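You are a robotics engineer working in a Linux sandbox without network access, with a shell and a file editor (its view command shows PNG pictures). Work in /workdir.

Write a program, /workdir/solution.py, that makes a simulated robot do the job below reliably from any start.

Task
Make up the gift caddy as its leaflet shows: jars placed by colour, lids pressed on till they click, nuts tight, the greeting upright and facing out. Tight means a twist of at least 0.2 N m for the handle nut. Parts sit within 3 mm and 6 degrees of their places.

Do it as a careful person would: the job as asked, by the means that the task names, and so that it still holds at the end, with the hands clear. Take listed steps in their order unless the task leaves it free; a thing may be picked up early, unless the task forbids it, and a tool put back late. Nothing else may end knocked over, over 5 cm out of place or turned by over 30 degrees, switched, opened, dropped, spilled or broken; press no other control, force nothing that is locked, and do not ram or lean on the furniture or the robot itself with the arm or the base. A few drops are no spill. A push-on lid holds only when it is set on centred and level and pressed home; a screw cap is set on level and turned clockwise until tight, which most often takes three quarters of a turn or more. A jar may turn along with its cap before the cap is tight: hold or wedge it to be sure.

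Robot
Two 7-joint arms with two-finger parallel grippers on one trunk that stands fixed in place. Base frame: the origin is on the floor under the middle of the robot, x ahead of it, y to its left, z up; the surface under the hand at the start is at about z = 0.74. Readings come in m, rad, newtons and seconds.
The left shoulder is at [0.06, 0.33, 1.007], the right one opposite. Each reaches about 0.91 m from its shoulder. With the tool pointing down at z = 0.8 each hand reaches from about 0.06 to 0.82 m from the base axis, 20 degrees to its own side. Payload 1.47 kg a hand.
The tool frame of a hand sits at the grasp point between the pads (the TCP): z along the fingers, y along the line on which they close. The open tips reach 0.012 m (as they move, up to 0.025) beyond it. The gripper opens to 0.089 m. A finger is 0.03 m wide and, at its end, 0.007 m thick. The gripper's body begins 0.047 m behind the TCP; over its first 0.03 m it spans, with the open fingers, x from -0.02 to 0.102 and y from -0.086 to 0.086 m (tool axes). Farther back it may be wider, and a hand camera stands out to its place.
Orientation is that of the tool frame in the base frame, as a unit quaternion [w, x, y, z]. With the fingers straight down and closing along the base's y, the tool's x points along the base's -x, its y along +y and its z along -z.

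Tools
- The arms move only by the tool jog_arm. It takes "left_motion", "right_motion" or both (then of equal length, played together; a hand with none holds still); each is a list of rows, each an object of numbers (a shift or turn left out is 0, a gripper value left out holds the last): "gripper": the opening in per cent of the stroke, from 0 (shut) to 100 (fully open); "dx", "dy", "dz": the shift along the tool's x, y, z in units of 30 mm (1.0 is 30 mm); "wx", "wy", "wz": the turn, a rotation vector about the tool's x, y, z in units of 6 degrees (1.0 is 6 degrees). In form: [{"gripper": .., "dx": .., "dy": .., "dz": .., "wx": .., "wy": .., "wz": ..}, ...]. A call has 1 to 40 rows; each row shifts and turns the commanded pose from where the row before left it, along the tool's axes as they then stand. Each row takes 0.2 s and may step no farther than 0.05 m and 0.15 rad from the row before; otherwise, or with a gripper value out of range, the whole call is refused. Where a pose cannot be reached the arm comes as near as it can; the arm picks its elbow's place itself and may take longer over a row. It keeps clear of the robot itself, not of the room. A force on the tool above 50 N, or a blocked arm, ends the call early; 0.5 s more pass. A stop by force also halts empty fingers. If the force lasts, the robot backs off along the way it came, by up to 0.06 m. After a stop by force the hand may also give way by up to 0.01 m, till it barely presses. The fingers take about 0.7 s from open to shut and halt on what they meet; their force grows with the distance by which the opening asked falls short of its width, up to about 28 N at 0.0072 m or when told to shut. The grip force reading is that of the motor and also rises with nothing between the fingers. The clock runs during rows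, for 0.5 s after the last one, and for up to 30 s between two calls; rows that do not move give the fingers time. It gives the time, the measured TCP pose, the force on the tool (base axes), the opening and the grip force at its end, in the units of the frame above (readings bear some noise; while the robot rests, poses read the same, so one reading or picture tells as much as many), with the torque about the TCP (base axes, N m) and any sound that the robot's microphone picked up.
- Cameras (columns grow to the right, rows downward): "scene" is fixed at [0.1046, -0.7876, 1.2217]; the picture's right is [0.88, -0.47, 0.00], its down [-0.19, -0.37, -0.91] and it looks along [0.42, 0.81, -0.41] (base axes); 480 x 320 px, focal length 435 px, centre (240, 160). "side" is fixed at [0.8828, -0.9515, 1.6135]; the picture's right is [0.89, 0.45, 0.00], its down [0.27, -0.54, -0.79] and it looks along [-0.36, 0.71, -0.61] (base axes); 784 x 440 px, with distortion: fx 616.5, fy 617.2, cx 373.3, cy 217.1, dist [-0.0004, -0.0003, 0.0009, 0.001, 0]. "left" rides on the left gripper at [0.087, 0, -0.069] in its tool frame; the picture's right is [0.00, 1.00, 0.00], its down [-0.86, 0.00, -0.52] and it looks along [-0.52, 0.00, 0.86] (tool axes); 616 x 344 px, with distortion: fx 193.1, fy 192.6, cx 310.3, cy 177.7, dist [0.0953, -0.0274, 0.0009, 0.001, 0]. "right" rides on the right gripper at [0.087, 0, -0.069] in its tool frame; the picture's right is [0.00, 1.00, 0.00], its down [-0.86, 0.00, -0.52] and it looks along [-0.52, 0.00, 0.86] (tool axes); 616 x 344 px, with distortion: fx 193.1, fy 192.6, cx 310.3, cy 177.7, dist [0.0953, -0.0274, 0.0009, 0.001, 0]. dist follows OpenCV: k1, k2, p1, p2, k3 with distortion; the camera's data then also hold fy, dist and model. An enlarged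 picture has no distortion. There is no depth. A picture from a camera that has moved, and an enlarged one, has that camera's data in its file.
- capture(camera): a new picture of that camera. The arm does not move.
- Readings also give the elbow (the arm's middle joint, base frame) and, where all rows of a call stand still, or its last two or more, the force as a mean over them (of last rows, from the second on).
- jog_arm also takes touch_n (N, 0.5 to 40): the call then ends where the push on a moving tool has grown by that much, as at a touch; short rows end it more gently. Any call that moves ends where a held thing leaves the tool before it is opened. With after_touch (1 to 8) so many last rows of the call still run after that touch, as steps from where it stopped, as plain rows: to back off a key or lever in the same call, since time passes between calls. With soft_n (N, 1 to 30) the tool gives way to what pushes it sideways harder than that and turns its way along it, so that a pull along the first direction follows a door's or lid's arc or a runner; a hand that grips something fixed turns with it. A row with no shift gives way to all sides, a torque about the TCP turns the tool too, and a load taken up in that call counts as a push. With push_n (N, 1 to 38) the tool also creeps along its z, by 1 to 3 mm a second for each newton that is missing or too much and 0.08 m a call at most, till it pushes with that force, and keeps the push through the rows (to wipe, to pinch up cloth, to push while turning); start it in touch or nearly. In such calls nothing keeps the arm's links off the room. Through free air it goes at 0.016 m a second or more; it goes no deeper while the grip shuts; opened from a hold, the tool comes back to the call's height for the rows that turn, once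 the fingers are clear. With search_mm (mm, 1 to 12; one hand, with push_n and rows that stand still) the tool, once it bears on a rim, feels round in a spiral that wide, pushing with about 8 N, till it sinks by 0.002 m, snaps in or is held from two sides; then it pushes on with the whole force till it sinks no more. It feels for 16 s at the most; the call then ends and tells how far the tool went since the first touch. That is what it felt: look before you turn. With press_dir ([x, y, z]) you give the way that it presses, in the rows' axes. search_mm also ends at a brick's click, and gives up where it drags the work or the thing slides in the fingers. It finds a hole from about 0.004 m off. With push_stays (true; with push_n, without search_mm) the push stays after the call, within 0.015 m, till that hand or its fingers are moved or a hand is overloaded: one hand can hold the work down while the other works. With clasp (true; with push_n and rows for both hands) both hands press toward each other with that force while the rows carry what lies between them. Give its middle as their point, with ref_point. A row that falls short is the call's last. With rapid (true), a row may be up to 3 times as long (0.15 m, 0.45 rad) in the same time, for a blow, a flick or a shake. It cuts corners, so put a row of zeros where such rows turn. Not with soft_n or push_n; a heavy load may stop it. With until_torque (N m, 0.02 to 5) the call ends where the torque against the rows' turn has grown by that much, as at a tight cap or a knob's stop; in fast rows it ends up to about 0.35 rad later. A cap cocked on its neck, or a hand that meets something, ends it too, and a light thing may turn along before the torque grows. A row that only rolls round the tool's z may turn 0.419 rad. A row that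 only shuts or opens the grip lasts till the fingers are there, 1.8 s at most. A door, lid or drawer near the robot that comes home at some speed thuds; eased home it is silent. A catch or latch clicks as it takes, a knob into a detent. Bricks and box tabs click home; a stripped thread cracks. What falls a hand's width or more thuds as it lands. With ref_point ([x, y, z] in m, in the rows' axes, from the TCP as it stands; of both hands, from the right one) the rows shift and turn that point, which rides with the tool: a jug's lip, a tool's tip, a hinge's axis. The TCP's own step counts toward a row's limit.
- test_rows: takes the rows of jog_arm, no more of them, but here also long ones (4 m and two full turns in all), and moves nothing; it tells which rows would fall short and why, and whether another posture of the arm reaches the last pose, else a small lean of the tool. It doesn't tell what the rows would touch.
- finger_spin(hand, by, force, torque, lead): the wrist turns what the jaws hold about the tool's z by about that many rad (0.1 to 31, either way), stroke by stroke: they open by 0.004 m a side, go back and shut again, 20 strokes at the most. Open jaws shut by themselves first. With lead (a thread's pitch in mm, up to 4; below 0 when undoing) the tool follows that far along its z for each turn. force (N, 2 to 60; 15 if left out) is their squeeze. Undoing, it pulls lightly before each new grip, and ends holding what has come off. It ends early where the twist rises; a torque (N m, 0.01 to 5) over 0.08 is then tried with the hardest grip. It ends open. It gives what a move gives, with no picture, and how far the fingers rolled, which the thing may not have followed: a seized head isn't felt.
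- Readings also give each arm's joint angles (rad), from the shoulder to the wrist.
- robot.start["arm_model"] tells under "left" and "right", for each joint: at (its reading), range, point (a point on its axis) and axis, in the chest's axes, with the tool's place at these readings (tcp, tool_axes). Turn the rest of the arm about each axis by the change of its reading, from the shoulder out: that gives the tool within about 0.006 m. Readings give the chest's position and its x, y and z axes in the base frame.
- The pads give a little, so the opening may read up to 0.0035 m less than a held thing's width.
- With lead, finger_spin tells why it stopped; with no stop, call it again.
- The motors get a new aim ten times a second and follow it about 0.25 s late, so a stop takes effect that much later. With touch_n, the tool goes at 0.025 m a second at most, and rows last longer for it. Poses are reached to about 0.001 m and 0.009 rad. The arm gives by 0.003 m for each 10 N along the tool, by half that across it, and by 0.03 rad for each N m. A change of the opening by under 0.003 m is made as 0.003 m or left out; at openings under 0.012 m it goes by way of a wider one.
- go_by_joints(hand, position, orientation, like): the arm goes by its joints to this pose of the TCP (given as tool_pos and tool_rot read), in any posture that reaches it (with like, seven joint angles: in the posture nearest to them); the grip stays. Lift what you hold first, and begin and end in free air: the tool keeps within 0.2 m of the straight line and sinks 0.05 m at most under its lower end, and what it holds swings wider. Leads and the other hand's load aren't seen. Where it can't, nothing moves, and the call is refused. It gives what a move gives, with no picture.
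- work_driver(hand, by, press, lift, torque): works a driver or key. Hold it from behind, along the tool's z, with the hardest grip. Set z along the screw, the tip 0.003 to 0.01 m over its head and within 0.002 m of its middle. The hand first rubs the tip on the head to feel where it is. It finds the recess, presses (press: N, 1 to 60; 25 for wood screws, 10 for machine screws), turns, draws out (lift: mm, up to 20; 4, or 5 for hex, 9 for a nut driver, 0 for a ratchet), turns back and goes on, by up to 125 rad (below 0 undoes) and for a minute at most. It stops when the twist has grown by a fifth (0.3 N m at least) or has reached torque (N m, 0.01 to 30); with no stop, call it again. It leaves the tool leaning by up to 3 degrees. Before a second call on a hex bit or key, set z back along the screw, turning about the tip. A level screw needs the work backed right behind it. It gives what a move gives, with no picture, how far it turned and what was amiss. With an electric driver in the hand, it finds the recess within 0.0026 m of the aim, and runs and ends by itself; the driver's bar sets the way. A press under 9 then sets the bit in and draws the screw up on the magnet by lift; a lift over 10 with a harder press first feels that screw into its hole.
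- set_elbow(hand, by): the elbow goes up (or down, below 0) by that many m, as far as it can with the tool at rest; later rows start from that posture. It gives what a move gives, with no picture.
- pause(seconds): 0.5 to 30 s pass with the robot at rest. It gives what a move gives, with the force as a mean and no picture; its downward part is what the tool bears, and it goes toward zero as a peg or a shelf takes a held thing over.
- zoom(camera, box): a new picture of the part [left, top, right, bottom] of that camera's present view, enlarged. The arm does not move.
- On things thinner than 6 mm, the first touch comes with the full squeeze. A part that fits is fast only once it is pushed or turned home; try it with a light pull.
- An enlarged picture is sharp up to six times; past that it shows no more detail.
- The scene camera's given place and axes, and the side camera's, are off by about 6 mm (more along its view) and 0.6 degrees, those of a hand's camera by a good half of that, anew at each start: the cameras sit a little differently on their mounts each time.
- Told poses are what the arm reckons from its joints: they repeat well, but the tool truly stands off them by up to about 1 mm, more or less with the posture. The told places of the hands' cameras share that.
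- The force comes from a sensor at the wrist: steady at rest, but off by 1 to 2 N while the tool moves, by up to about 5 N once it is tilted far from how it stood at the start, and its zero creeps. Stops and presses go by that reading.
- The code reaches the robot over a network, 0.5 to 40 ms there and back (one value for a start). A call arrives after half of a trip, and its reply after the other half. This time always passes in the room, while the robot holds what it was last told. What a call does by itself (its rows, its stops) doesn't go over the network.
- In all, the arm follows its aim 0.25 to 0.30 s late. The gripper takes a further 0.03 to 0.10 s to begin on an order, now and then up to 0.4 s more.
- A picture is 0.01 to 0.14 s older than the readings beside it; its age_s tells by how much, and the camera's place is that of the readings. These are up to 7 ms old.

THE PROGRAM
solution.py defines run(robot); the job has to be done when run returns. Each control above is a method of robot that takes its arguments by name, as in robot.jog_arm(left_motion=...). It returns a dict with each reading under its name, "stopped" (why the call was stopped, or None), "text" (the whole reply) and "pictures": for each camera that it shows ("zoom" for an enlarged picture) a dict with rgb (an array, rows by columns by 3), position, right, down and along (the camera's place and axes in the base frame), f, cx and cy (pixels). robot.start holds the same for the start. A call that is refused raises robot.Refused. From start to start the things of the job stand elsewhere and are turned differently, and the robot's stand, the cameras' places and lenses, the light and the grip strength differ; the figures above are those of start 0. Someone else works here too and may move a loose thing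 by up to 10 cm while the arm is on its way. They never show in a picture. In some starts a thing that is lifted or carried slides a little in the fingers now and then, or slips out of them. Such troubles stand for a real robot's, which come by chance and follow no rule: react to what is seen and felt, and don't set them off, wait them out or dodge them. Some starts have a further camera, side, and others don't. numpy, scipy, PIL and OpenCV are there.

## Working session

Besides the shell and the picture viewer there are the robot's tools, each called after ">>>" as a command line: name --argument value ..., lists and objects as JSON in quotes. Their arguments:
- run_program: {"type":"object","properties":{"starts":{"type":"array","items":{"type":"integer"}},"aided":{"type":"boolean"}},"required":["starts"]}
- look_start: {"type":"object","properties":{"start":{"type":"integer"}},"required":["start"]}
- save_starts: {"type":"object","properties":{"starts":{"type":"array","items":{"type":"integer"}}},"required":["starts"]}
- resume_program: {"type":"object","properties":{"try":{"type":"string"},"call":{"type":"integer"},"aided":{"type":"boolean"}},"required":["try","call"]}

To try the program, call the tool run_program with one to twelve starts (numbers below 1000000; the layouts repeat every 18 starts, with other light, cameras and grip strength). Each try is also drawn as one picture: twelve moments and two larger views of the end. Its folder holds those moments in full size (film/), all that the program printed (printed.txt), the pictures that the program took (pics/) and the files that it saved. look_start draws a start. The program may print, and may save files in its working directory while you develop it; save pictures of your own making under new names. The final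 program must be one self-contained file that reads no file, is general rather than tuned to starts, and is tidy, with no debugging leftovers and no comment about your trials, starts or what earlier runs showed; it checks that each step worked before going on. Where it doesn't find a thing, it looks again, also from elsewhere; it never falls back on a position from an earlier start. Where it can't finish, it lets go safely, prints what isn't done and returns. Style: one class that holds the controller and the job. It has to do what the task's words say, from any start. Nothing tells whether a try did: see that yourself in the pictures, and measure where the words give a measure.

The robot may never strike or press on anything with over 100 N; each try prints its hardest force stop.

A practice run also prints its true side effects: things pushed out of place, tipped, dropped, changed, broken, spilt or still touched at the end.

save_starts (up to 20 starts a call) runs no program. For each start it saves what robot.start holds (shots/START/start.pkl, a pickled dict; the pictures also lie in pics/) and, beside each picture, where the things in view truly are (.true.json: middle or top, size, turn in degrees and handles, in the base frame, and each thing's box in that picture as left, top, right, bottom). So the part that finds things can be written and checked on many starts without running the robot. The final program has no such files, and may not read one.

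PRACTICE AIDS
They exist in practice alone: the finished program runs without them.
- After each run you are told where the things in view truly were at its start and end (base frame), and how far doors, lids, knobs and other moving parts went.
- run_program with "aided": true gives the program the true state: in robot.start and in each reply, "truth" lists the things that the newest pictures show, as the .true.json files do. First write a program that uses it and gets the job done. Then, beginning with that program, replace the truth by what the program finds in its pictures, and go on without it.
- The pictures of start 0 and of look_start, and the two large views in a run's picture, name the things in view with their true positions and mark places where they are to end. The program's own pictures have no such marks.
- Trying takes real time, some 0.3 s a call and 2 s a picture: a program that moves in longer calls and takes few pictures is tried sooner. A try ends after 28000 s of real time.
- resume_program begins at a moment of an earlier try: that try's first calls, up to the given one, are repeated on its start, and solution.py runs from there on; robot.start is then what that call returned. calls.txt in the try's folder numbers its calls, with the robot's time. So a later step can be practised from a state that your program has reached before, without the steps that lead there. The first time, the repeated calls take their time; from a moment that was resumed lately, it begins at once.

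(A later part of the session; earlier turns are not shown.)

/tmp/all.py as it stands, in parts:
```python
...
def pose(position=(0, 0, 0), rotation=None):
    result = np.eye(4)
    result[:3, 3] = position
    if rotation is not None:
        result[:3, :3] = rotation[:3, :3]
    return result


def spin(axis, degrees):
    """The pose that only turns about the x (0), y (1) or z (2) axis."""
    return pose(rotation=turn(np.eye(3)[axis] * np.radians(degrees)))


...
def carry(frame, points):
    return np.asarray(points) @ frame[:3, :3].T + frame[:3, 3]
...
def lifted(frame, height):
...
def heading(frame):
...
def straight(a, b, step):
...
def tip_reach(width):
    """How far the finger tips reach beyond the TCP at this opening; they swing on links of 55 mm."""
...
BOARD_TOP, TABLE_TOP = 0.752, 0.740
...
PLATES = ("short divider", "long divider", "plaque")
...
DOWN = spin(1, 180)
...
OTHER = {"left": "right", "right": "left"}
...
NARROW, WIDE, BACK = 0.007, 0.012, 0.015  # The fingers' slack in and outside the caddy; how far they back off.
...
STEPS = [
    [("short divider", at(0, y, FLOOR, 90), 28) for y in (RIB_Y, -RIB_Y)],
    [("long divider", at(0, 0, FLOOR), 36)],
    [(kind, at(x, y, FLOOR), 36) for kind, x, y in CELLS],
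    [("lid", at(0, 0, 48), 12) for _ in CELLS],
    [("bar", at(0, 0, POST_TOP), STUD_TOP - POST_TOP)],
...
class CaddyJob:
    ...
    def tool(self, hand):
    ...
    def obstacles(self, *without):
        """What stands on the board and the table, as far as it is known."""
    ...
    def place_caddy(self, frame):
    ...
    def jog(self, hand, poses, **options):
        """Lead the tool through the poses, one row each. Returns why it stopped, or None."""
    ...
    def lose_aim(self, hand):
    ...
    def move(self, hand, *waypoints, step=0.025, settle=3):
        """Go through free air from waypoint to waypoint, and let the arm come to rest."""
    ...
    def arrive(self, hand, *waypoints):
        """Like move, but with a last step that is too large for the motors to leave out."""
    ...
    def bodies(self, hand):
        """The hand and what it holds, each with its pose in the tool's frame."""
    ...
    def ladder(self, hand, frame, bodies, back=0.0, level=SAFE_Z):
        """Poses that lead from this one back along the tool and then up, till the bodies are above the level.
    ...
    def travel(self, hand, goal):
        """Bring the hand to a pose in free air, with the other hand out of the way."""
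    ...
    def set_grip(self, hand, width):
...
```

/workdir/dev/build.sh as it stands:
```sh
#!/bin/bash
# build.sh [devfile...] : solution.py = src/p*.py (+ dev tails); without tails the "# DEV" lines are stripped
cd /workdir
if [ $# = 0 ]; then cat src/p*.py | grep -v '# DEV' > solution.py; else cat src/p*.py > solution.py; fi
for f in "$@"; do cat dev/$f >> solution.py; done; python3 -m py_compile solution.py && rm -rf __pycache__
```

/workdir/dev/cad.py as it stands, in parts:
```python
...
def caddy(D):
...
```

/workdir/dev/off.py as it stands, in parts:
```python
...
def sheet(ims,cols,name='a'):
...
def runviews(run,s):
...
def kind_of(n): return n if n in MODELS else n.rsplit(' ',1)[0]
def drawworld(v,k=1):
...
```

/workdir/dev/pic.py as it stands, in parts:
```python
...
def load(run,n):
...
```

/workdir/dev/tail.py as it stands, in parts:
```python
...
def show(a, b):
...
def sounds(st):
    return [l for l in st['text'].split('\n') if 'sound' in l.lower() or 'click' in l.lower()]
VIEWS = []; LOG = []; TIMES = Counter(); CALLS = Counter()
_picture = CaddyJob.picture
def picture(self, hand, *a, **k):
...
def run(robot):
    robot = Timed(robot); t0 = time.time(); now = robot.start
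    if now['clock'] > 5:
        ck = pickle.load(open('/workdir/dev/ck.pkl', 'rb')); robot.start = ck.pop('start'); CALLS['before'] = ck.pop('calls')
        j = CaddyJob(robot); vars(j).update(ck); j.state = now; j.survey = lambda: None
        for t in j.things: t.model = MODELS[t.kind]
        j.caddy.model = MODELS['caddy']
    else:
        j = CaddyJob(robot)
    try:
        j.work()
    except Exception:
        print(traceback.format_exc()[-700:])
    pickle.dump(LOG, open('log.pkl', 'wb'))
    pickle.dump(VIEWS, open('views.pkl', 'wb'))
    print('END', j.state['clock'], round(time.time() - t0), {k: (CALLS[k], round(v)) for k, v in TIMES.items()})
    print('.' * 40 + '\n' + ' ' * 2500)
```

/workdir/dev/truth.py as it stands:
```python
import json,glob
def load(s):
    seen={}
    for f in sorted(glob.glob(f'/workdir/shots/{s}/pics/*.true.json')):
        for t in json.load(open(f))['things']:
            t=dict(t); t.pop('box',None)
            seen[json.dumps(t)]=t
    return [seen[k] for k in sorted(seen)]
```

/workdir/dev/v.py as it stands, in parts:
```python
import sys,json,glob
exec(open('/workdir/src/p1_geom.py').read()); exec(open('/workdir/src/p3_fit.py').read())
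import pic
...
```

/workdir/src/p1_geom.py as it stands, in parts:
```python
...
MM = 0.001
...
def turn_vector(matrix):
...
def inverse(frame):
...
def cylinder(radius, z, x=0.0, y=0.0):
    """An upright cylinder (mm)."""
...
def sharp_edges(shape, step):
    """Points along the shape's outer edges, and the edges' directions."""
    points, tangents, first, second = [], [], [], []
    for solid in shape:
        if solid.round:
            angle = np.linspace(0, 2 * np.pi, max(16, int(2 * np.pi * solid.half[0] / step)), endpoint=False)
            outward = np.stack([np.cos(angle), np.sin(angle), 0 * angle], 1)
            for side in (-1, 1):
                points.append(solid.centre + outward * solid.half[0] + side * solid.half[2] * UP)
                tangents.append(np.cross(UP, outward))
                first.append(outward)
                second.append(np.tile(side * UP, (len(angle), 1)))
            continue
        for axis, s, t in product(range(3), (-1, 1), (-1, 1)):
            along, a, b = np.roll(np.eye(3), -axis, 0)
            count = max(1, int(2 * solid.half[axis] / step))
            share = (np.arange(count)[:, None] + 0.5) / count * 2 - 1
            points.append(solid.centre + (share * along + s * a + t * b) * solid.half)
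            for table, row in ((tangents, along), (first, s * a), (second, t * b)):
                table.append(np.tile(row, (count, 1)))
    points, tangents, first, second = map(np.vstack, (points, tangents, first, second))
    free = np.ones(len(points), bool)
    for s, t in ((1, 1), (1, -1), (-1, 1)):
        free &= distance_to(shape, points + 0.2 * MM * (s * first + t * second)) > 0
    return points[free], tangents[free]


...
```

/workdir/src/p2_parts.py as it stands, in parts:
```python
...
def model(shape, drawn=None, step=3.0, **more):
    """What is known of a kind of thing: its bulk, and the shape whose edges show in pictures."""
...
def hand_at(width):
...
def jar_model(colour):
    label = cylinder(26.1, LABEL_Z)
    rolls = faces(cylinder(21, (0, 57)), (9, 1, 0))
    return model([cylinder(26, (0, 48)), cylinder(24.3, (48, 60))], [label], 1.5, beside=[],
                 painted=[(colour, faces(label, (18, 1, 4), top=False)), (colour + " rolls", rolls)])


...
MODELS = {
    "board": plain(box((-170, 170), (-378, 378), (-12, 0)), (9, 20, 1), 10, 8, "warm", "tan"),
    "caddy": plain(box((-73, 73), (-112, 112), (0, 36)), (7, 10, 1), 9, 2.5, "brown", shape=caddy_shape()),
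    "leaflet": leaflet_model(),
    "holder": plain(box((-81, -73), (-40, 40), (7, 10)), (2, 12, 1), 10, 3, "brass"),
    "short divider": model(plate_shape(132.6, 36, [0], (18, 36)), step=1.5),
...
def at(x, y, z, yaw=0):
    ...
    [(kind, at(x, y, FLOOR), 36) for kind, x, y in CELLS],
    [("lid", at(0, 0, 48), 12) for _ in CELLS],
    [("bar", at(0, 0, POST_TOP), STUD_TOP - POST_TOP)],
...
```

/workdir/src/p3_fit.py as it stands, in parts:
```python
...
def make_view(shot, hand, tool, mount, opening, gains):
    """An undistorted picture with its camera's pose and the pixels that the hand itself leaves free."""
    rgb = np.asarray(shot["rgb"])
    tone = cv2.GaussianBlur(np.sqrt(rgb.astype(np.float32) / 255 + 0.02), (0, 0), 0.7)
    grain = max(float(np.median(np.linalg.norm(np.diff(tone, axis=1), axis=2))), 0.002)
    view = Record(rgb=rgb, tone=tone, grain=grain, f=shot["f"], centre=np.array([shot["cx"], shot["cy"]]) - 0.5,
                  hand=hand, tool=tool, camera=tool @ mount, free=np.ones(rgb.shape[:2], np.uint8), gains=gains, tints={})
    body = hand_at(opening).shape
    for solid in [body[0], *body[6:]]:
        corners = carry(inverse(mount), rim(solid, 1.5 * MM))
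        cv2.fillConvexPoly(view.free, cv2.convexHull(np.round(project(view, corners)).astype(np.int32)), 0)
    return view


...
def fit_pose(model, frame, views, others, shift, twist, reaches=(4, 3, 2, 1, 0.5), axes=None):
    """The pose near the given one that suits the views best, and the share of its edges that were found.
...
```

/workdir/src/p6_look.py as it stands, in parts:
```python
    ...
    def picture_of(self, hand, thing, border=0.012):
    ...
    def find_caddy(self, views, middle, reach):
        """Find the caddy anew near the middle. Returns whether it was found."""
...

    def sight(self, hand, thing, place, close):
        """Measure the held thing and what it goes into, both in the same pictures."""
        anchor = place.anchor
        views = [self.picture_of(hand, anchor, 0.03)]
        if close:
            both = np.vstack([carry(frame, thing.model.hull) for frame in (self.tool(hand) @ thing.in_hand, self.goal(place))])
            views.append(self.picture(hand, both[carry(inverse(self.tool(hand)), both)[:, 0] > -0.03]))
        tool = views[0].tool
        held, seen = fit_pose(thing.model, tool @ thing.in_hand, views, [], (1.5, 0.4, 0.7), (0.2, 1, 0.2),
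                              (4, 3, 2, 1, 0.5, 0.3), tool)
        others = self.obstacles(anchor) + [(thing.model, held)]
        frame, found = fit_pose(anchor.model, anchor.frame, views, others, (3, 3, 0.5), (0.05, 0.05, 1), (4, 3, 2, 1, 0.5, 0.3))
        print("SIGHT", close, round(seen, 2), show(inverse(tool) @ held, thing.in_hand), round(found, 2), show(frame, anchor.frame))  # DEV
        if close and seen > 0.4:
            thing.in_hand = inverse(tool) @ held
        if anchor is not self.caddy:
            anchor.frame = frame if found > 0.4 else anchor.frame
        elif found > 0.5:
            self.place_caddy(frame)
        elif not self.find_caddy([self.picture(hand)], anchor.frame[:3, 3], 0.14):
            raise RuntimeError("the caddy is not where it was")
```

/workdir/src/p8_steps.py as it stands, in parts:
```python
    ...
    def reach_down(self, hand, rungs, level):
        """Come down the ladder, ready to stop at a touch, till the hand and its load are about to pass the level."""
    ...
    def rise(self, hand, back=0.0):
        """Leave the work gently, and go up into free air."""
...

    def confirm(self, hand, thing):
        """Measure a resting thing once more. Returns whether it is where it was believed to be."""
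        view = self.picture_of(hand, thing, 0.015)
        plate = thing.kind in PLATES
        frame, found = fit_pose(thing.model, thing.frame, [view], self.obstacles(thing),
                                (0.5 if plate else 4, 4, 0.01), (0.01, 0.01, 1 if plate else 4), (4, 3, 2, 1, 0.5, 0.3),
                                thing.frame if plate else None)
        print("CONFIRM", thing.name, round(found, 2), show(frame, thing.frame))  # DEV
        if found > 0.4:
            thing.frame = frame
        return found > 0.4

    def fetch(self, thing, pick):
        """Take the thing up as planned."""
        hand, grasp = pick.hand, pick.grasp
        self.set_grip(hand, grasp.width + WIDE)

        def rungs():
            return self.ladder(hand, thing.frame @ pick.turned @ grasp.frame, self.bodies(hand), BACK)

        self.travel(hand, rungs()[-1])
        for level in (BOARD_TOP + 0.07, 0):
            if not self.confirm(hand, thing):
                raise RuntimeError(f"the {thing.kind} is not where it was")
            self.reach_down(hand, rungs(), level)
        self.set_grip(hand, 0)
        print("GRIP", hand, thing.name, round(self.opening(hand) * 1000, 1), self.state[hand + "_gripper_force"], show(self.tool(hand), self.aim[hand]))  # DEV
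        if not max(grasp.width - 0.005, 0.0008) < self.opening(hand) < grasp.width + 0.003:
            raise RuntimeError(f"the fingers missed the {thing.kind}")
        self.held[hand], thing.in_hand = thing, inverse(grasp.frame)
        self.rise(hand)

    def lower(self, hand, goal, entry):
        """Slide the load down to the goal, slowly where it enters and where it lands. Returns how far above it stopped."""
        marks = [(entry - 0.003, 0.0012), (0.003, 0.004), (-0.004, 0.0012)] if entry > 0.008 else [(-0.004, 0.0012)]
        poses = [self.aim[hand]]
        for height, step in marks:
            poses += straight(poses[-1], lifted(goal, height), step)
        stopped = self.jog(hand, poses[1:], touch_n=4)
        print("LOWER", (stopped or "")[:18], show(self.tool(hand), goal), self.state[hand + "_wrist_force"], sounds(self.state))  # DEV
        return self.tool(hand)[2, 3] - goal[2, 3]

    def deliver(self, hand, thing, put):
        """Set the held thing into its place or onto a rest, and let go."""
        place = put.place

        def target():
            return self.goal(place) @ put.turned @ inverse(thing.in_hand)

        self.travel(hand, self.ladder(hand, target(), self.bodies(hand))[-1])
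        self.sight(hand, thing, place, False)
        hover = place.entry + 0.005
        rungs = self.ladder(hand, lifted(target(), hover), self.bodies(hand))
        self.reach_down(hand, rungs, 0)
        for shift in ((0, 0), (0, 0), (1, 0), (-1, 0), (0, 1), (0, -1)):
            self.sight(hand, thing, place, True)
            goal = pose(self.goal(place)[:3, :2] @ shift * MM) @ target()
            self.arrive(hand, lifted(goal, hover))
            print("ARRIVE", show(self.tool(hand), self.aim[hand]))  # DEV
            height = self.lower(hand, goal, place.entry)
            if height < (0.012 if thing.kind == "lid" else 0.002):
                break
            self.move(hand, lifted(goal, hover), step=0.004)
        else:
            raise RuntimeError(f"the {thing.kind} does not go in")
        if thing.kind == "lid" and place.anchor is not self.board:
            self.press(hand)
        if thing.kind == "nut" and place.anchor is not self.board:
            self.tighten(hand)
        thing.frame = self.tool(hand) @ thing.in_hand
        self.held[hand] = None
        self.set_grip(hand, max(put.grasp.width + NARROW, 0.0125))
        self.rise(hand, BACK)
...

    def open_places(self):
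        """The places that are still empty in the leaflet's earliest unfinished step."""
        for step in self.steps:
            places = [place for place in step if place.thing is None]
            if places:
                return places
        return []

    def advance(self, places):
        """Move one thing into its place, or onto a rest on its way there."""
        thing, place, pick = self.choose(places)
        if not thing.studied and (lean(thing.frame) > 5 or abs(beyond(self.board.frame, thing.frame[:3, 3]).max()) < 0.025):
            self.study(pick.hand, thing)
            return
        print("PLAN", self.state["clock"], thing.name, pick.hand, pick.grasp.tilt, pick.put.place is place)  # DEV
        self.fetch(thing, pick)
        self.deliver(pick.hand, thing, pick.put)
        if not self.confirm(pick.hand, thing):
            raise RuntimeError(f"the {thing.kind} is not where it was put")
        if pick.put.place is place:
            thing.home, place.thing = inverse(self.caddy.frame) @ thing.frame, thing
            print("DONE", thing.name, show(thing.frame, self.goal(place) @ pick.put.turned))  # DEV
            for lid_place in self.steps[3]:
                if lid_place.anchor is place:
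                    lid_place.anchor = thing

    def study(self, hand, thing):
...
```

View /workdir/dev/a.png

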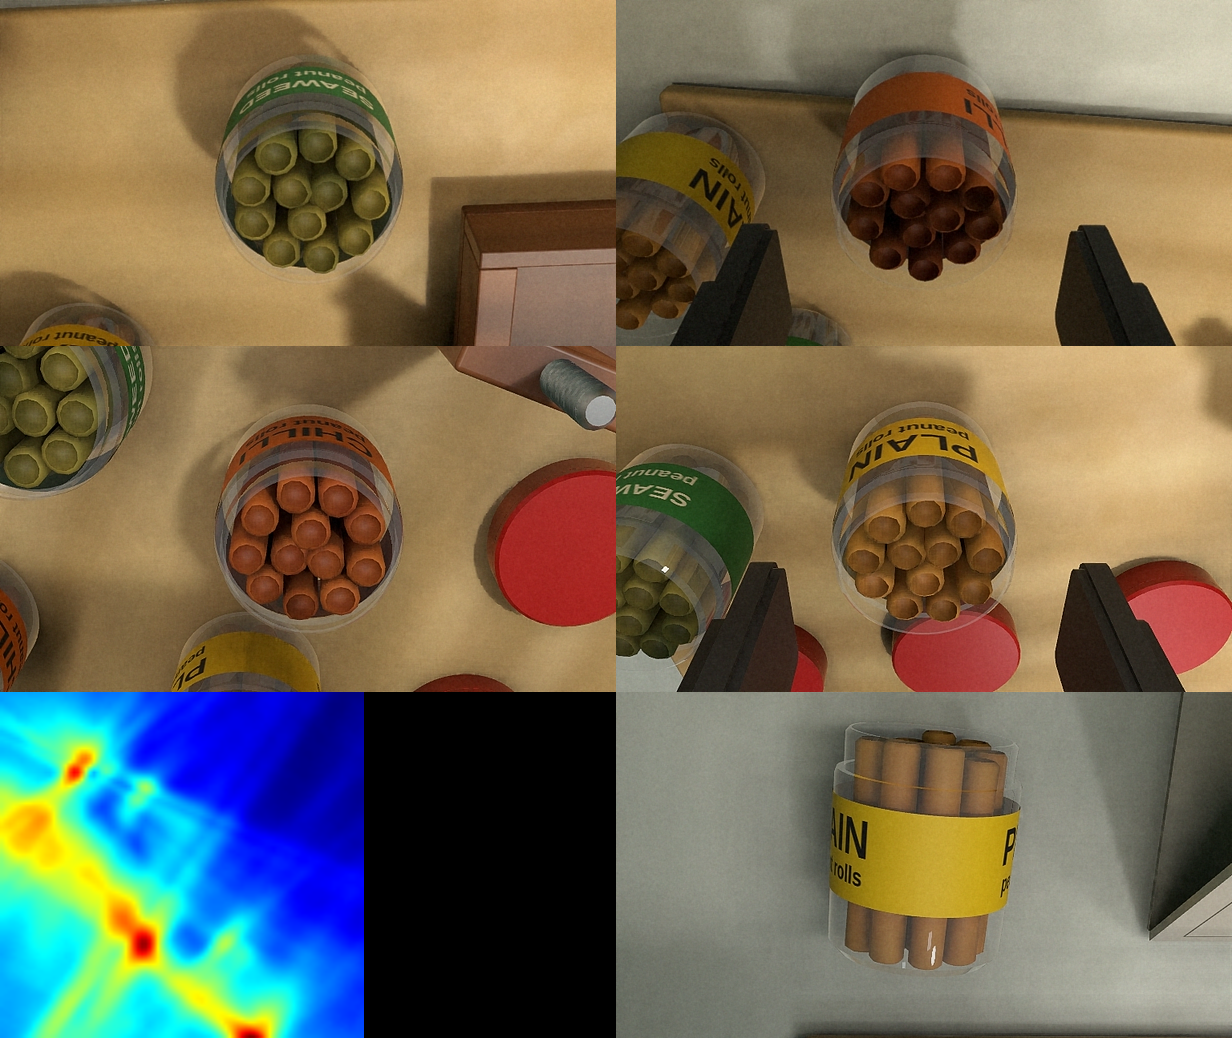

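```bash
cd /workdir/dev && cat > t.py <<'EOF'
from off import *
V=runviews('015',14)
for i in (27,28,29,33,34,35,36,38,40,42,44,45):
    v=V[i]; h=v.tool@v.held[1]; print(i,v.call,'in_hand',(v.held[1][:3,3]*1e3).round(1),'tilt',np.degrees(v.held[1][0,2]).round(1),'tool z',round(v.tool[2,3]*1e3,1),'tool tilt',np.degrees(v.tool[:2,2]).round(1),'caddy',(v.world['caddy'][:3,3]*1e3).round(1),np.degrees(v.world['caddy'][:2,2]).round(2))
L=pickle.load(open('../runs/015_start14/log.pkl','rb'))
for n,name,k,o in L:
    if k.get('touch_n')==4: print(n,o['left_tool_pos'],o['left_wrist_force'],o['left_moment'],o['left_opening'])
sheet([drawworld(V[28]),drawworld(V[29]),drawworld(V[34]),drawworld(V[35]),drawworld(V[44]),drawworld(V[45])],2)
EOF
python3 t.py; head -3 ../runs/015_start14/printed.txt
```

```text
27 76 in_hand [ 0.   0.  43.6] tilt -0.0 tool z 960.0 tool tilt [-0.   0.1] caddy [514.  113.2 752. ] [-0.02  0.02]
28 78 in_hand [ 0.   0.  43.6] tilt -0.0 tool z 836.0 tool tilt [-0.   0.1] caddy [514.2 114.2 751.3] [ 0.04 -0.  ]
29 79 in_hand [ 0.   0.  43.6] tilt -0.0 tool z 836.0 tool tilt [-0.   0.1] caddy [514.2 114.2 751.3] [ 0.04 -0.  ]
33 97 in_hand [ 0.   0.  43.6] tilt -0.0 tool z 959.9 tool tilt [-0.4  0.1] caddy [514.6 114.2 751.3] [ 0.12 -0.07]
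34 99 in_hand [ 0.   0.  43.6] tilt -0.0 tool z 835.4 tool tilt [-0.4  0.1] caddy [514.  114.5 751.5] [ 0.11 -0.09]
35 100 in_hand [ 0.   0.  43.6] tilt -0.0 tool z 835.4 tool tilt [-0.4  0.1] caddy [514.  114.5 751.5] [ 0.11 -0.09]
36 104 in_hand [ 0.8  0.2 44. ] tilt 0.6 tool z 836.4 tool tilt [0.2 0. ] caddy [514.5 114.3 751.4] [ 0.14 -0.08]
38 109 in_hand [ 0.6  0.3 44.4] tilt 1.0 tool z 836.3 tool tilt [0.6 0.1] caddy [514.3 114.8 751.5] [ 0.15 -0.06]
40 114 in_hand [ 0.6  0.3 44.8] tilt 1.1 tool z 837.4 tool tilt [ 1.  -0.1] caddy [513.9 115.2 751.4] [ 0.19 -0.05]
42 119 in_hand [ 0.3  0.3 45.1] tilt 1.4 tool z 837.1 tool tilt [1.3 0. ] caddy [513.5 116.7 751.5] [ 0.21 -0.04]
44 124 in_hand [ 0.1  0.3 45.4] tilt 1.7 tool z 837.3 tool tilt [1.3 0. ] caddy [513.7 116.5 751.3] [ 0.21 -0.03]
45 125 in_hand [ 0.1  0.3 45.4] tilt 1.7 tool z 837.3 tool tilt [1.3 0. ] caddy [513.7 116.5 751.3] [ 0.21 -0.03]
81 [0.514, 0.1486, 0.8035] [0.1, -0.1, 1.2] [0.03, -0.02, 0.0] 0.0038
102 [0.5142, 0.0808, 0.8069] [-0.4, -0.2, 1.3] [0.03, -0.06, -0.01] 0.0038
107 [0.5131, 0.0809, 0.807] [-0.1, -0.3, 1.0] [0.05, -0.02, 0.0] 0.0038
112 [0.5123, 0.0829, 0.8067] [0.0, -0.6, 1.6] [0.07, 0.02, 0.02] 0.0038
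117 [0.5129, 0.0826, 0.8071] [-0.3, -0.2, 1.9] [0.04, 0.01, 0.01] 0.0038
122 [0.512, 0.0828, 0.8071] [-0.4, -0.1, 2.1] [0.03, 0.04, 0.0] 0.0038
127 [0.5131, 0.0839, 0.8329] [-0.4, -0.3, 1.0] [0.07, -0.01, 0.02] 0.0038
[1] [2] [3] [4] [5] [6] [7] CAL left 0.8480801335559266 0.1769146162707926 0.0
[8] [9] [10] [11] [12] CAL right 0.8180952380952381 0.17858508384216928 0.0
[13] [14] [15] [16] [17] [18] [19] [20] [21] [22] [23] [24] CK 65 PLAN 153.3 short divider 1 left 0 True
```

View /workdir/dev/a.png

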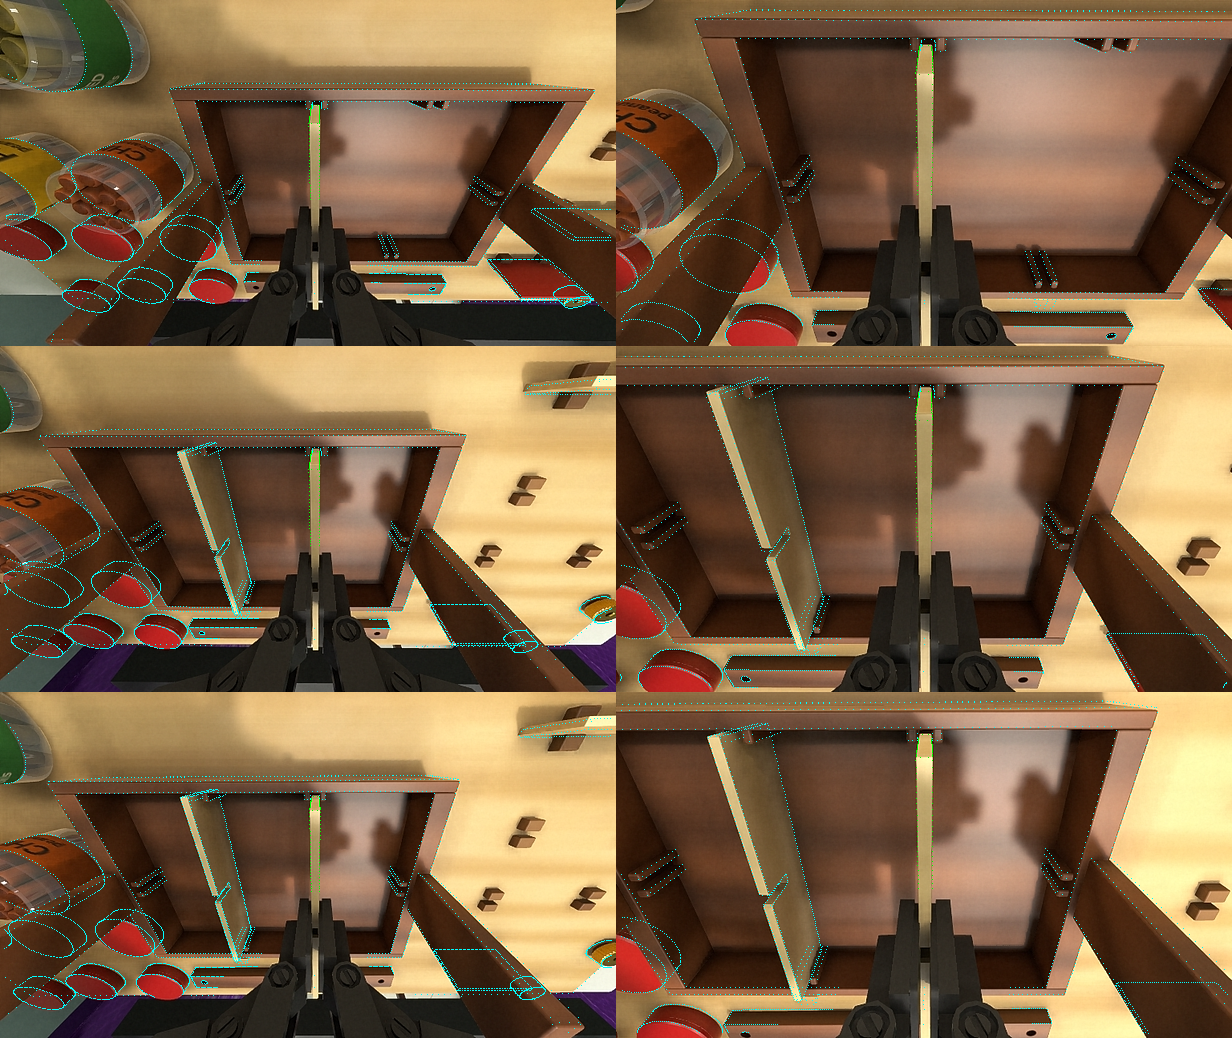

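```bash
cd /workdir && python3 - <<'EOF'
p='src/p2_parts.py'; s=open(p).read()
s=s.replace('''    return model([cylinder(26, (0, 48)), cylinder(24.3, (48, 60))], [label], 1.5, beside=[],''','''    neck = cylinder(23.5, (49.5, 59.5))
    return model([cylinder(26, (0, 49.5)), neck], [label, neck, cylinder(21.8, (59, 59.75))], 1.5, beside=[],''')
s=s.replace('at(0, 0, 48), 12)','at(0, 0, 50), 10)')
open(p,'w').write(s)
p='src/p1_geom.py'; s=open(p).read()
s=s.replace("count = max(1, int(2 * solid.half[axis] / step))\n            share","count = max(3 if step < 2 * MM else 1, int(2 * solid.half[axis] / step))\n            share")
open(p,'w').write(s)
p='src/p3_fit.py'; s=open(p).read()
s=s.replace("body = hand_at(opening).shape","body = hand_at(opening + 0.002).shape")
open(p,'w').write(s)
EOF
cd dev; cat > t.py <<'EOF'
from off import *
import re
for s in (14,5,3,0):
    V=runviews('015',s); txt=open(f'../runs/015_start{s}/printed.txt').read()
    for m in re.finditer(r'\[(\d+)\] \[(\d+)\] SIGHT True.*\nARRIVE.*\nLOWER.*?(\[.*?\])',txt):
        vs=[V[int(m[1])],V[int(m[2])]]; name,ih=vs[0].held; t=vs[0].tool
        if 'div' not in name or int(m[1])>40: continue
        f,q=fit_pose(MODELS[kind_of(name)],t@ih,vs,[],(1.5,.4,3),(.2,2,.2),(4,3,2,1,.5,.3),t); h=inverse(t)@f
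        print(s,m[1],name,round(q,2),((h-ih)[:3,3]*1e3).round(1),np.degrees(turn_vector(h@inverse(ih))).round(1),'lower',m[3])
for s in (5,3,0):
    V=runviews('015',s); txt=open(f'../runs/015_start{s}/printed.txt').read()
    for m in re.finditer(r'\[(\d+)\] CONFIRM (\w+ jar \d+) ([\d.]+) (\[.*?\])\nDONE',txt):
        v=V[int(m[1])]; fr=v.world[m[2]]; others=[(MODELS[kind_of(n)],f) for n,f in v.world.items() if n not in(m[2],'board') and f is not None]
        f,q=fit_pose(MODELS[kind_of(m[2])],fr,[v],others,(4,4,.01),(.01,.01,.01),(4,3,2,1,.5,.3))
        print(s,m[2],'old',m[3],m[4][:12],'new',round(q,2),((f-fr)[:2,3]*1e3).round(1),(f[:2,3]*1e3).round(1))
EOF
python3 t.py; python3 parts.py 0 2 6 7 9 11 12 13 15 16
```

```text
14 28 short divider 1 0.97 [0.2 0.2 0.8] [ 0.   0.1 -0. ] lower [-0.2 0.3 0.2 0.2 0.1 0.0]
14 34 short divider 0 0.97 [0.9 0.2 2.7] [ 0.   0.1 -0. ] lower [0.6 0.3 3.5 -0.0 0.3 -0.0]
14 36 short divider 0 0.98 [ 0.  -0.1  2.2] [0.  0.3 0. ] lower [-0.2 -0.2 3.2 0.2 0.3 -0.2]
14 38 short divider 0 0.96 [-0.  -0.1  1.7] [0.  0.2 0.1] lower [-0.4 0.3 2.6 -0.2 0.0 -0.1]
14 40 short divider 0 0.96 [-0.1 -0.1  1.5] [-0.1  0.2  0.1] lower [0.7 0.5 2.5 0.1 -0.0 -0.1]
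5 34 short divider 1 0.98 [ 1.1  0.9 -3.1] [0.1 0.4 0.5] lower [0.0 -0.3 -0.2 -0.1 0.0 -0.1]
5 40 short divider 0 0.97 [-0.1  0.2 -0.2] [ 0.  -0.5  0. ] lower [-0.8 -0.2 0.4 0.4 -0.1 -0.3]
3 20 short divider 1 0.94 [ 0.6 -0.1 -0.3] [ 0.  -0.2 -0.1] lower [0.1 0.1 -0.1 0.2 -0.1 -0.2]
3 26 short divider 0 0.95 [ 0.7 -0.1 -1.1] [ 0.1  0.4 -0.2] lower [0.1 -0.1 0.3 0.1 0.1 -0.3]
3 32 long divider 2 1.0 [ 0.4  0.1 -2. ] [ 0.2 -0.4 -0. ] lower [-1.8 0.4 -0.6 0.1 0.2 0.2]
0 20 short divider 1 0.89 [ 0.8  0.1 -1.6] [-0.  -0.2  0.4] lower [0.5 0.1 0.2 -0.2 -0.1 -0.3]
0 26 short divider 0 0.9 [ 0.3 -0.2 -0.4] [-0.1 -0.4 -0.2] lower [-0.3 -0.1 0.1 0.0 -0.2 -0.0]
0 32 long divider 2 1.0 [ 0.6 -0.2 -1.3] [0.1 0.4 0.6] lower [0.1 -0.0 0.8 0.7 0.1 0.2]
5 orange jar 7 old 0.51 [-0.8 -1.3 0 new 0.63 [-1.1 -1.3] [419.3 -74.5]
5 green jar 6 old 0.58 [0.1 -1.2 0. new 0.69 [-0.1 -1.3] [419.1  -6.8]
5 yellow jar 3 old 0.53 [-0.1 -1.4 - new 0.68 [-0.5 -1.2] [417.2  62. ]
5 orange jar 8 old 0.55 [-1.8 -1.7 0 new 0.79 [-1.6 -1.5] [486.7 -73. ]
5 yellow jar 4 old 0.47 [-0.2 -0.8 0 new 0.65 [-0.2 -0.8] [486.1  62.8]
5 green jar 5 old 0.66 [-0.6 -0.8 0 new 0.61 [-0.6 -0.7] [487.2  -4.5]
3 orange jar 8 old 0.75 [0.4 0.2 0.0 new 0.74 [0.4 0.1] [539.7  52.4]
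3 green jar 6 old 0.75 [-0.0 0.6 0. new 0.68 [-0.   0.5] [538.1 119.8]
3 yellow jar 4 old 0.7 [-0.4 -0.5 0 new 0.69 [-0.5 -0.4] [538.1 188.4]
3 orange jar 7 old 0.76 [-0.3 0.1 0. new 0.7 [-0.3  0.1] [606.5  52.1]
3 green jar 5 old 0.76 [-0.5 0.4 0. new 0.71 [-0.4  0.4] [606.8 119.8]
3 yellow jar 3 old 0.72 [-0.0 0.2 0. new 0.67 [0.  0.1] [607.4 187.6]
0 orange jar 7 old 0.75 [-0.4 0.5 0. new 0.76 [-0.3  0.3] [491.4 -48.7]
0 green jar 6 old 0.82 [-0.2 0.3 0. new 0.8 [-0.2  0.2] [492.  20.]
0 yellow jar 3 old 0.76 [0.0 -0.2 0. new 0.77 [ 0.1 -0.2] [491.6  88.8]
0 orange jar 8 old 0.79 [-0.0 0.1 0. new 0.74 [0.  0.1] [559.4 -48. ]
0 green jar 5 old 0.79 [-0.2 0.2 0. new 0.71 [-0.1  0.2] [560.5  19.6]
0 yellow jar 4 old 0.79 [0.1 0.5 0.0 new 0.64 [0.2 0.4] [559.5  86.4]
0: 15 yel[-0.1  2.3 -0. ]0/0 mouth[ 1.  -0.1] 8 11 s
2: 15 mouth[0.1 1. ] 8 nut[ 0.2  0.1 -3. ]0/28 12 s
6: 15 mouth[-0.1  1. ] 39 8 s
7: 15 mouth[-0.1  1. ] 10 11 s
9: 15 (lean 20) mouth[ 1. -0.] 6 mouth[ 1.  -0.1] 17 nut[-0.6  0.3  2.1]35/28 12 s
11: 15 mouth[-0.  1.] 11 nut[ 0.1 -4.8 -4.3]33/0 9 s
12: 15 mouth[0. 1.] 10 8 s
13: 15 (lean 23) yel[-0.5 -2.7  0.1]90/90 mouth[0.1 1. ] 22 8 s
15: 15 mouth[-0.  1.] 1 nut[ 0.4 -0.4  1.9]34/0 12 s
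16: 15 mouth[1.  0.1] 3 12 s
```

```bash
cd /workdir && python3 - <<'EOF'
p='src/p6_look.py'; s=open(p).read()
i=s.index("    def sight(self")
s=s[:i]+'''    def track(self, anchor, views, others):
        """Measure the caddy or a rack once more. Returns whether it is where it was believed to be."""
        level = pose(np.r_[anchor.frame[:2, 3], BOARD_TOP]) @ spin(2, heading(anchor.frame))
        frame, found = fit_pose(anchor.model, level, views, self.obstacles(anchor) + others, (3, 3, 0.5), (0.05, 0.05, 1),
                                (4, 3, 2, 1, 0.5, 0.3))
        print("TRACK", round(found, 2), show(frame, anchor.frame), end=" ")  # DEV
        if found > 0.5:
            anchor.frame = frame
            self.place_caddy(self.caddy.frame)
        return found > 0.5

    def confirm(self, thing, views, others=(), height=0.01):
        """Measure a resting thing once more. Returns whether it is where it was believed to be."""
        plate = thing.kind in PLATES
        frame, found = fit_pose(thing.model, thing.frame, views, self.obstacles(thing) + list(others),
                                (0.7 if plate else 4, 4, height), (0.01, 0.01, 1 if plate else 4), (4, 3, 2, 1, 0.5, 0.3),
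                                thing.frame if plate else None)
        print("CONFIRM", thing.name, round(found, 2), show(frame, thing.frame))  # DEV
        if found > 0.4:
            thing.frame = frame
            if thing.home is not None:
                thing.home = inverse(self.caddy.frame) @ frame
        return found > 0.4

    def sight(self, hand, thing, place, close):
        """Measure the held thing and what it goes into, both in the same pictures."""
        anchor = place.anchor if place.anchor in (self.board, *self.racks) else self.caddy
        views = [self.picture_of(hand, thing if anchor is self.board else anchor, 0.03)]
        tool = views[0].tool
        if close:
            both = np.vstack([carry(frame, thing.model.hull) for frame in (tool @ thing.in_hand, self.goal(place))])
            views.append(self.picture(hand, both[carry(inverse(tool), both)[:, 0] > -0.03]))
            held, seen = fit_pose(thing.model, tool @ thing.in_hand, views, [], (1.5, 0.4, 0.7 if thing.kind in PLATES else 2),
                                  (0.2, 1, 0.2), (4, 3, 2, 1, 0.5, 0.3), tool)
            print("HELD", round(seen, 2), show(inverse(tool) @ held, thing.in_hand), end=" ")  # DEV
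            if seen > 0.4:
                thing.in_hand = inverse(tool) @ held
        load = [(thing.model, tool @ thing.in_hand)]
        if anchor is not self.board and not self.track(anchor, views, load) and anchor is self.caddy:
            if not self.find_caddy([self.picture(hand)], anchor.frame[:3, 3], 0.14):
                raise RuntimeError("the caddy is not where it was")
        if not close and place.anchor in self.things and not self.confirm(place.anchor, views, load):
            raise RuntimeError("the jar is not where it was")
'''
open(p,'w').write(s)
p='src/p8_steps.py'; s=open(p).read()
i=s.index("    def confirm("); k=s.index("    def fetch(")
s=s[:i]+s[k:]
s=s.replace("if not self.confirm(hand, thing):","if not self.confirm(thing, [self.picture_of(hand, thing, 0.015)]):")
i=s.index("    def lower("); k=s.index("    def open_places(")
s=s[:i]+'''    def lower(self, hand, goal, entry):
        """Slide the load down to the goal, slowly where it enters and where it lands. Returns how far above it stopped."""
        marks = [(entry - 0.003, 0.0015), (0.005, 0.004)] if entry > 0.012 else []
        poses = [self.aim[hand]]
        for height, step in marks + [(-0.005, 0.0015)]:
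            poses += straight(poses[-1], lifted(goal, height), step)
        stopped = self.jog(hand, poses[1:], touch_n=4)
        print("LOWER", (stopped or "")[:18], show(self.tool(hand), goal), self.state[hand + "_wrist_force"])  # DEV
        return self.tool(hand)[2, 3] - goal[2, 3]

    def deliver(self, hand, thing, put):
        """Set the held thing into its place or onto a rest, and let go."""
        place = put.place

        def target():
            return self.goal(place) @ put.turned @ inverse(thing.in_hand)

        self.travel(hand, self.ladder(hand, target(), self.bodies(hand))[-1])
        self.sight(hand, thing, place, False)
        hover = place.entry + 0.009
        self.reach_down(hand, self.ladder(hand, lifted(target(), hover), self.bodies(hand)), 0)
        for shift in ((0, 0), (0, 0), (1, 0), (-1, 0), (0, 1), (0, -1)):
            self.sight(hand, thing, place, True)
            goal = pose(self.goal(place)[:3, :2] @ shift * MM) @ target()
            self.arrive(hand, lifted(goal, hover))
            print("ARRIVE", show(self.tool(hand), self.aim[hand]), end=" ")  # DEV
            if self.lower(hand, goal, place.entry) < 0.009:
                break
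            self.move(hand, lifted(goal, hover), step=0.004)
        else:
            raise RuntimeError(f"the {thing.kind} does not go in")
        clicked = thing.kind != "lid" or place.anchor is self.board or self.press(hand, goal, 16)
        if thing.kind == "nut" and place.anchor is not self.board:
            self.tighten(hand)
        thing.frame = self.tool(hand) @ thing.in_hand
        self.held[hand] = None
        self.set_grip(hand, max(put.grasp.width + NARROW, 0.0125))
        if not clicked:
            top = self.goal(place) @ put.turned @ at(0, 0, 14, 90) @ DOWN @ pose((0, 0, -tip_reach(0)))
            self.move(hand, lifted(self.aim[hand], 0.025), lifted(top, 0.012), step=0.007, settle=0)
            self.set_grip(hand, 0)
            if not self.press(hand, top, 38):
                raise RuntimeError("the lid did not click")
        self.rise(hand, BACK)

    def press(self, hand, goal, force):
        """Press down at the goal with up to this force. Returns whether a click was heard."""
        stopped = self.jog(hand, straight(self.aim[hand], lifted(goal, -0.002 - force * 0.0004), 0.001), touch_n=force)
        print("PRESS", (stopped or "")[:18], show(self.tool(hand), goal), self.state[hand + "_wrist_force"], self.state.get("heard"))  # DEV
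        return "snap" in self.state.get("heard", "")

    def tighten(self, hand):
        for _ in range(4):
            start = self.tool(hand)
            self.state = self.robot.finger_spin(hand=hand, by=31, force=20, torque=0.3, lead=1.25)
            self.lose_aim(hand)
            print("SPIN", show(self.tool(hand), start), {k: v for k, v in self.state.items() if k != "text" and not k.startswith((OTHER[hand], "chest"))})  # DEV
            if self.state["stopped"]:
                break

'''+s[k:]
s=s.replace('''        if not self.confirm(pick.hand, thing):
''','''        if pick.put.place is place:
            views = [self.picture_of(pick.hand, self.caddy)]
            self.track(self.caddy, views, [])
        else:
            views = []
        if not self.confirm(thing, views + [self.picture_of(pick.hand, thing)], height=2):
''')
open(p,'w').write(s)
p='dev/tail.py'; s=open(p).read()
s=s.replace("return [l for l in st['text'].split('\\n') if 'sound' in l.lower() or 'click' in l.lower()]","return [st['heard']] if st.get('heard') else []")
s=s.replace("        j.caddy.model = MODELS['caddy']\n","        j.caddy.model = MODELS['caddy']\n        for step, told in zip(j.steps, STEPS):\n            for pl, (k, h, e) in zip(step, told): pl.home, pl.entry = h, e * MM\n")
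open(p,'w').write(s)
EOF
dev/build.sh tail.py; cp runs/015_start3/ck_250.pkl dev/ck.pkl; sed -n '248,252p' runs/015_start3/calls.txt
```

```text
248 510.9 s jog_arm
249 513.0 s jog_arm
250 513.0 s zoom
251 514.9 s jog_arm
252 517.6 s jog_arm
```

>>> resume_program --try "015_start3" --call 250

```text
start 3: the program ran to its end; ended at 513 s after 0 calls; force stops 0; side effects: none; picture: runs/016_start3/film.png
truly, at the start (base frame, m): gift caddy middle [0.57, 0.12, 0.825], turned -90.0 degrees; long divider middle [0.67, -0.14, 0.77], turned -90.0 degrees; short divider middle [0.605, -0.12, 0.77], turned -90.0 degrees; short divider middle [0.54, -0.12, 0.77], turned -90.0 degrees; plain roll jar middle [0.588, 0.369, 0.782], turned -90.0 degrees; plain roll jar middle [0.684, 0.489, 0.782], turned 13.0 degrees; seaweed roll jar middle [0.673, 0.283, 0.782], turned -90.0 degrees; seaweed roll jar middle [0.588, 0.455, 0.782], turned -90.0 degrees; chilli roll jar middle [0.588, 0.283, 0.782], turned -90.0 degrees; chilli roll jar middle [0.712, 0.405, 0.782], turned 26.0 degrees; carrying bar middle [0.425, 0.12, 0.758], turned -90.0 degrees; greeting plaque middle [0.465, -0.08, 0.774], turned -90.0 degrees; handle nut middle [0.387, -0.118, 0.759], turned 131.0 degrees; handle nut middle [0.392, -0.184, 0.759], turned -124.0 degrees; jar lid middle [0.372, 0.362, 0.758], turned -15.0 degrees; jar lid middle [0.503, 0.455, 0.759], turned -90.0 degrees
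truly, at the end (base frame, m): gift caddy middle [0.568, 0.12, 0.825], turned -90.0 degrees; long divider middle [0.573, 0.12, 0.778], turned -90.0 degrees; short divider middle [0.572, 0.154, 0.778], turned 0.0 degrees; short divider middle [0.572, 0.086, 0.778], turned 0.0 degrees; plain roll jar middle [0.538, 0.188, 0.79], turned -54.0 degrees; plain roll jar middle [0.607, 0.188, 0.79], turned -63.0 degrees; seaweed roll jar middle [0.538, 0.12, 0.79], turned -177.0 degrees; seaweed roll jar middle [0.606, 0.12, 0.79], turned -147.0 degrees; chilli roll jar middle [0.539, 0.053, 0.79], turned -79.0 degrees; chilli roll jar middle [0.606, 0.052, 0.79], turned 41.0 degrees; carrying bar middle [0.425, 0.12, 0.758], turned -90.0 degrees; greeting plaque middle [0.465, -0.08, 0.774], turned -90.0 degrees; handle nut middle [0.387, -0.118, 0.759], turned 131.0 degrees; handle nut middle [0.392, -0.184, 0.759], turned -124.0 degrees; jar lid middle [0.372, 0.362, 0.758], turned -15.0 degrees; jar lid middle [0.503, 0.455, 0.759], turned -90.0 degrees
```

```bash
cd /workdir; grep -v '^ *$' runs/016_start3/printed.txt | cut -c1-200
```

```text
CK 250 , line 1546, in run
    j.work()
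    ~~~~~~^^
  File "solution.py", line 1487, in work
    checkpoint(self)  # DEV
    ~~~~~~~~~~^^^^^^
  File "solution.py", line 1533, in checkpoint
    pickle.dump({**{k: v for k, v in vars(j).items() if k not in ('robot', 'state', 'stances')}, 'start': {**j.robot.start, 'pictures': {h: j.robot.start['pictures'][h] for h in HANDS}}, 'calls': n}, 
    ~~~~~~~~~~~^^^^^^^^^^^^^^^^^^^^^^^^^^^^^^^^^^^^^^^^^^^^^^^^^^^^^^^^^^^^^^^^^^^^^^^^^^^^^^^^^^^^^^^^^^^^^^^^^^^^^^^^^^^^^^^^^^^^^^^^^^^^^^^^^^^^^^^^^^^^^^^^^^^^^^^^^^^^^^^^^^^^^^^^^^^^^^^^^^^^^^^^^
AttributeError: Can't get local object 'run.<locals>.<lambda>'
END 513.0 0 {}
........................................
```

```bash
cd /workdir && sed -i "s/('robot', 'state', 'stances')/('robot', 'state', 'stances', 'survey')/" dev/tail.py && dev/build.sh tail.py && cat > dev/log.sh <<'EOF'
#!/bin/bash
# log.sh run_dir_prefix : the printed text, compact
for d in /workdir/runs/$1*; do echo "== $d"; grep -v '^ *$' $d/printed.txt | sed 's/-0\.0\b/0/g; s/\b0\.0\b/0/g; s/stopped in //' | cut -c1-${W:-230}; done
EOF
chmod +x dev/log.sh
```

```text
(no output)
```

>>> resume_program --try "015_start3" --call 250

```text
start 3: the program ran to its end; ended at 1219 s after 312 calls; force stops 0; side effects: none; picture: runs/017_start3/film.png
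truly, at the start (base frame, m): gift caddy middle [0.57, 0.12, 0.825], turned -90.0 degrees; long divider middle [0.67, -0.14, 0.77], turned -90.0 degrees; short divider middle [0.605, -0.12, 0.77], turned -90.0 degrees; short divider middle [0.54, -0.12, 0.77], turned -90.0 degrees; plain roll jar middle [0.588, 0.369, 0.782], turned -90.0 degrees; plain roll jar middle [0.684, 0.489, 0.782], turned 13.0 degrees; seaweed roll jar middle [0.673, 0.283, 0.782], turned -90.0 degrees; seaweed roll jar middle [0.588, 0.455, 0.782], turned -90.0 degrees; chilli roll jar middle [0.588, 0.283, 0.782], turned -90.0 degrees; chilli roll jar middle [0.712, 0.405, 0.782], turned 26.0 degrees; carrying bar middle [0.425, 0.12, 0.758], turned -90.0 degrees; greeting plaque middle [0.465, -0.08, 0.774], turned -90.0 degrees; handle nut middle [0.387, -0.118, 0.759], turned 131.0 degrees; handle nut middle [0.392, -0.184, 0.759], turned -124.0 degrees; jar lid middle [0.372, 0.362, 0.758], turned -15.0 degrees; jar lid middle [0.503, 0.455, 0.759], turned -90.0 degrees
truly, at the end (base frame, m): gift caddy middle [0.569, 0.12, 0.825], turned -90.0 degrees; long divider middle [0.574, 0.12, 0.778], turned -90.0 degrees; short divider middle [0.574, 0.154, 0.778], turned 0.0 degrees; short divider middle [0.574, 0.085, 0.778], turned 0.0 degrees; plain roll jar middle [0.54, 0.187, 0.79], turned -54.0 degrees; plain roll jar middle [0.609, 0.186, 0.79], turned -63.0 degrees; seaweed roll jar middle [0.542, 0.12, 0.79], turned -177.0 degrees; seaweed roll jar middle [0.608, 0.118, 0.79], turned -147.0 degrees; chilli roll jar middle [0.542, 0.051, 0.79], turned -79.0 degrees; chilli roll jar middle [0.607, 0.051, 0.79], turned 41.0 degrees; carrying bar middle [0.425, 0.12, 0.758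], turned -90.0 degrees; greeting plaque middle [0.465, -0.08, 0.774], turned -90.0 degrees; handle nut middle [0.387, -0.118, 0.759], turned 131.0 degrees; handle nut middle [0.392, -0.184, 0.759], turned -124.0 degrees; jar lid middle [0.371, 0.362, 0.758], turned -15.0 degrees; jar lid middle [0.608, 0.118, 0.817], turned -69.0 degrees
```

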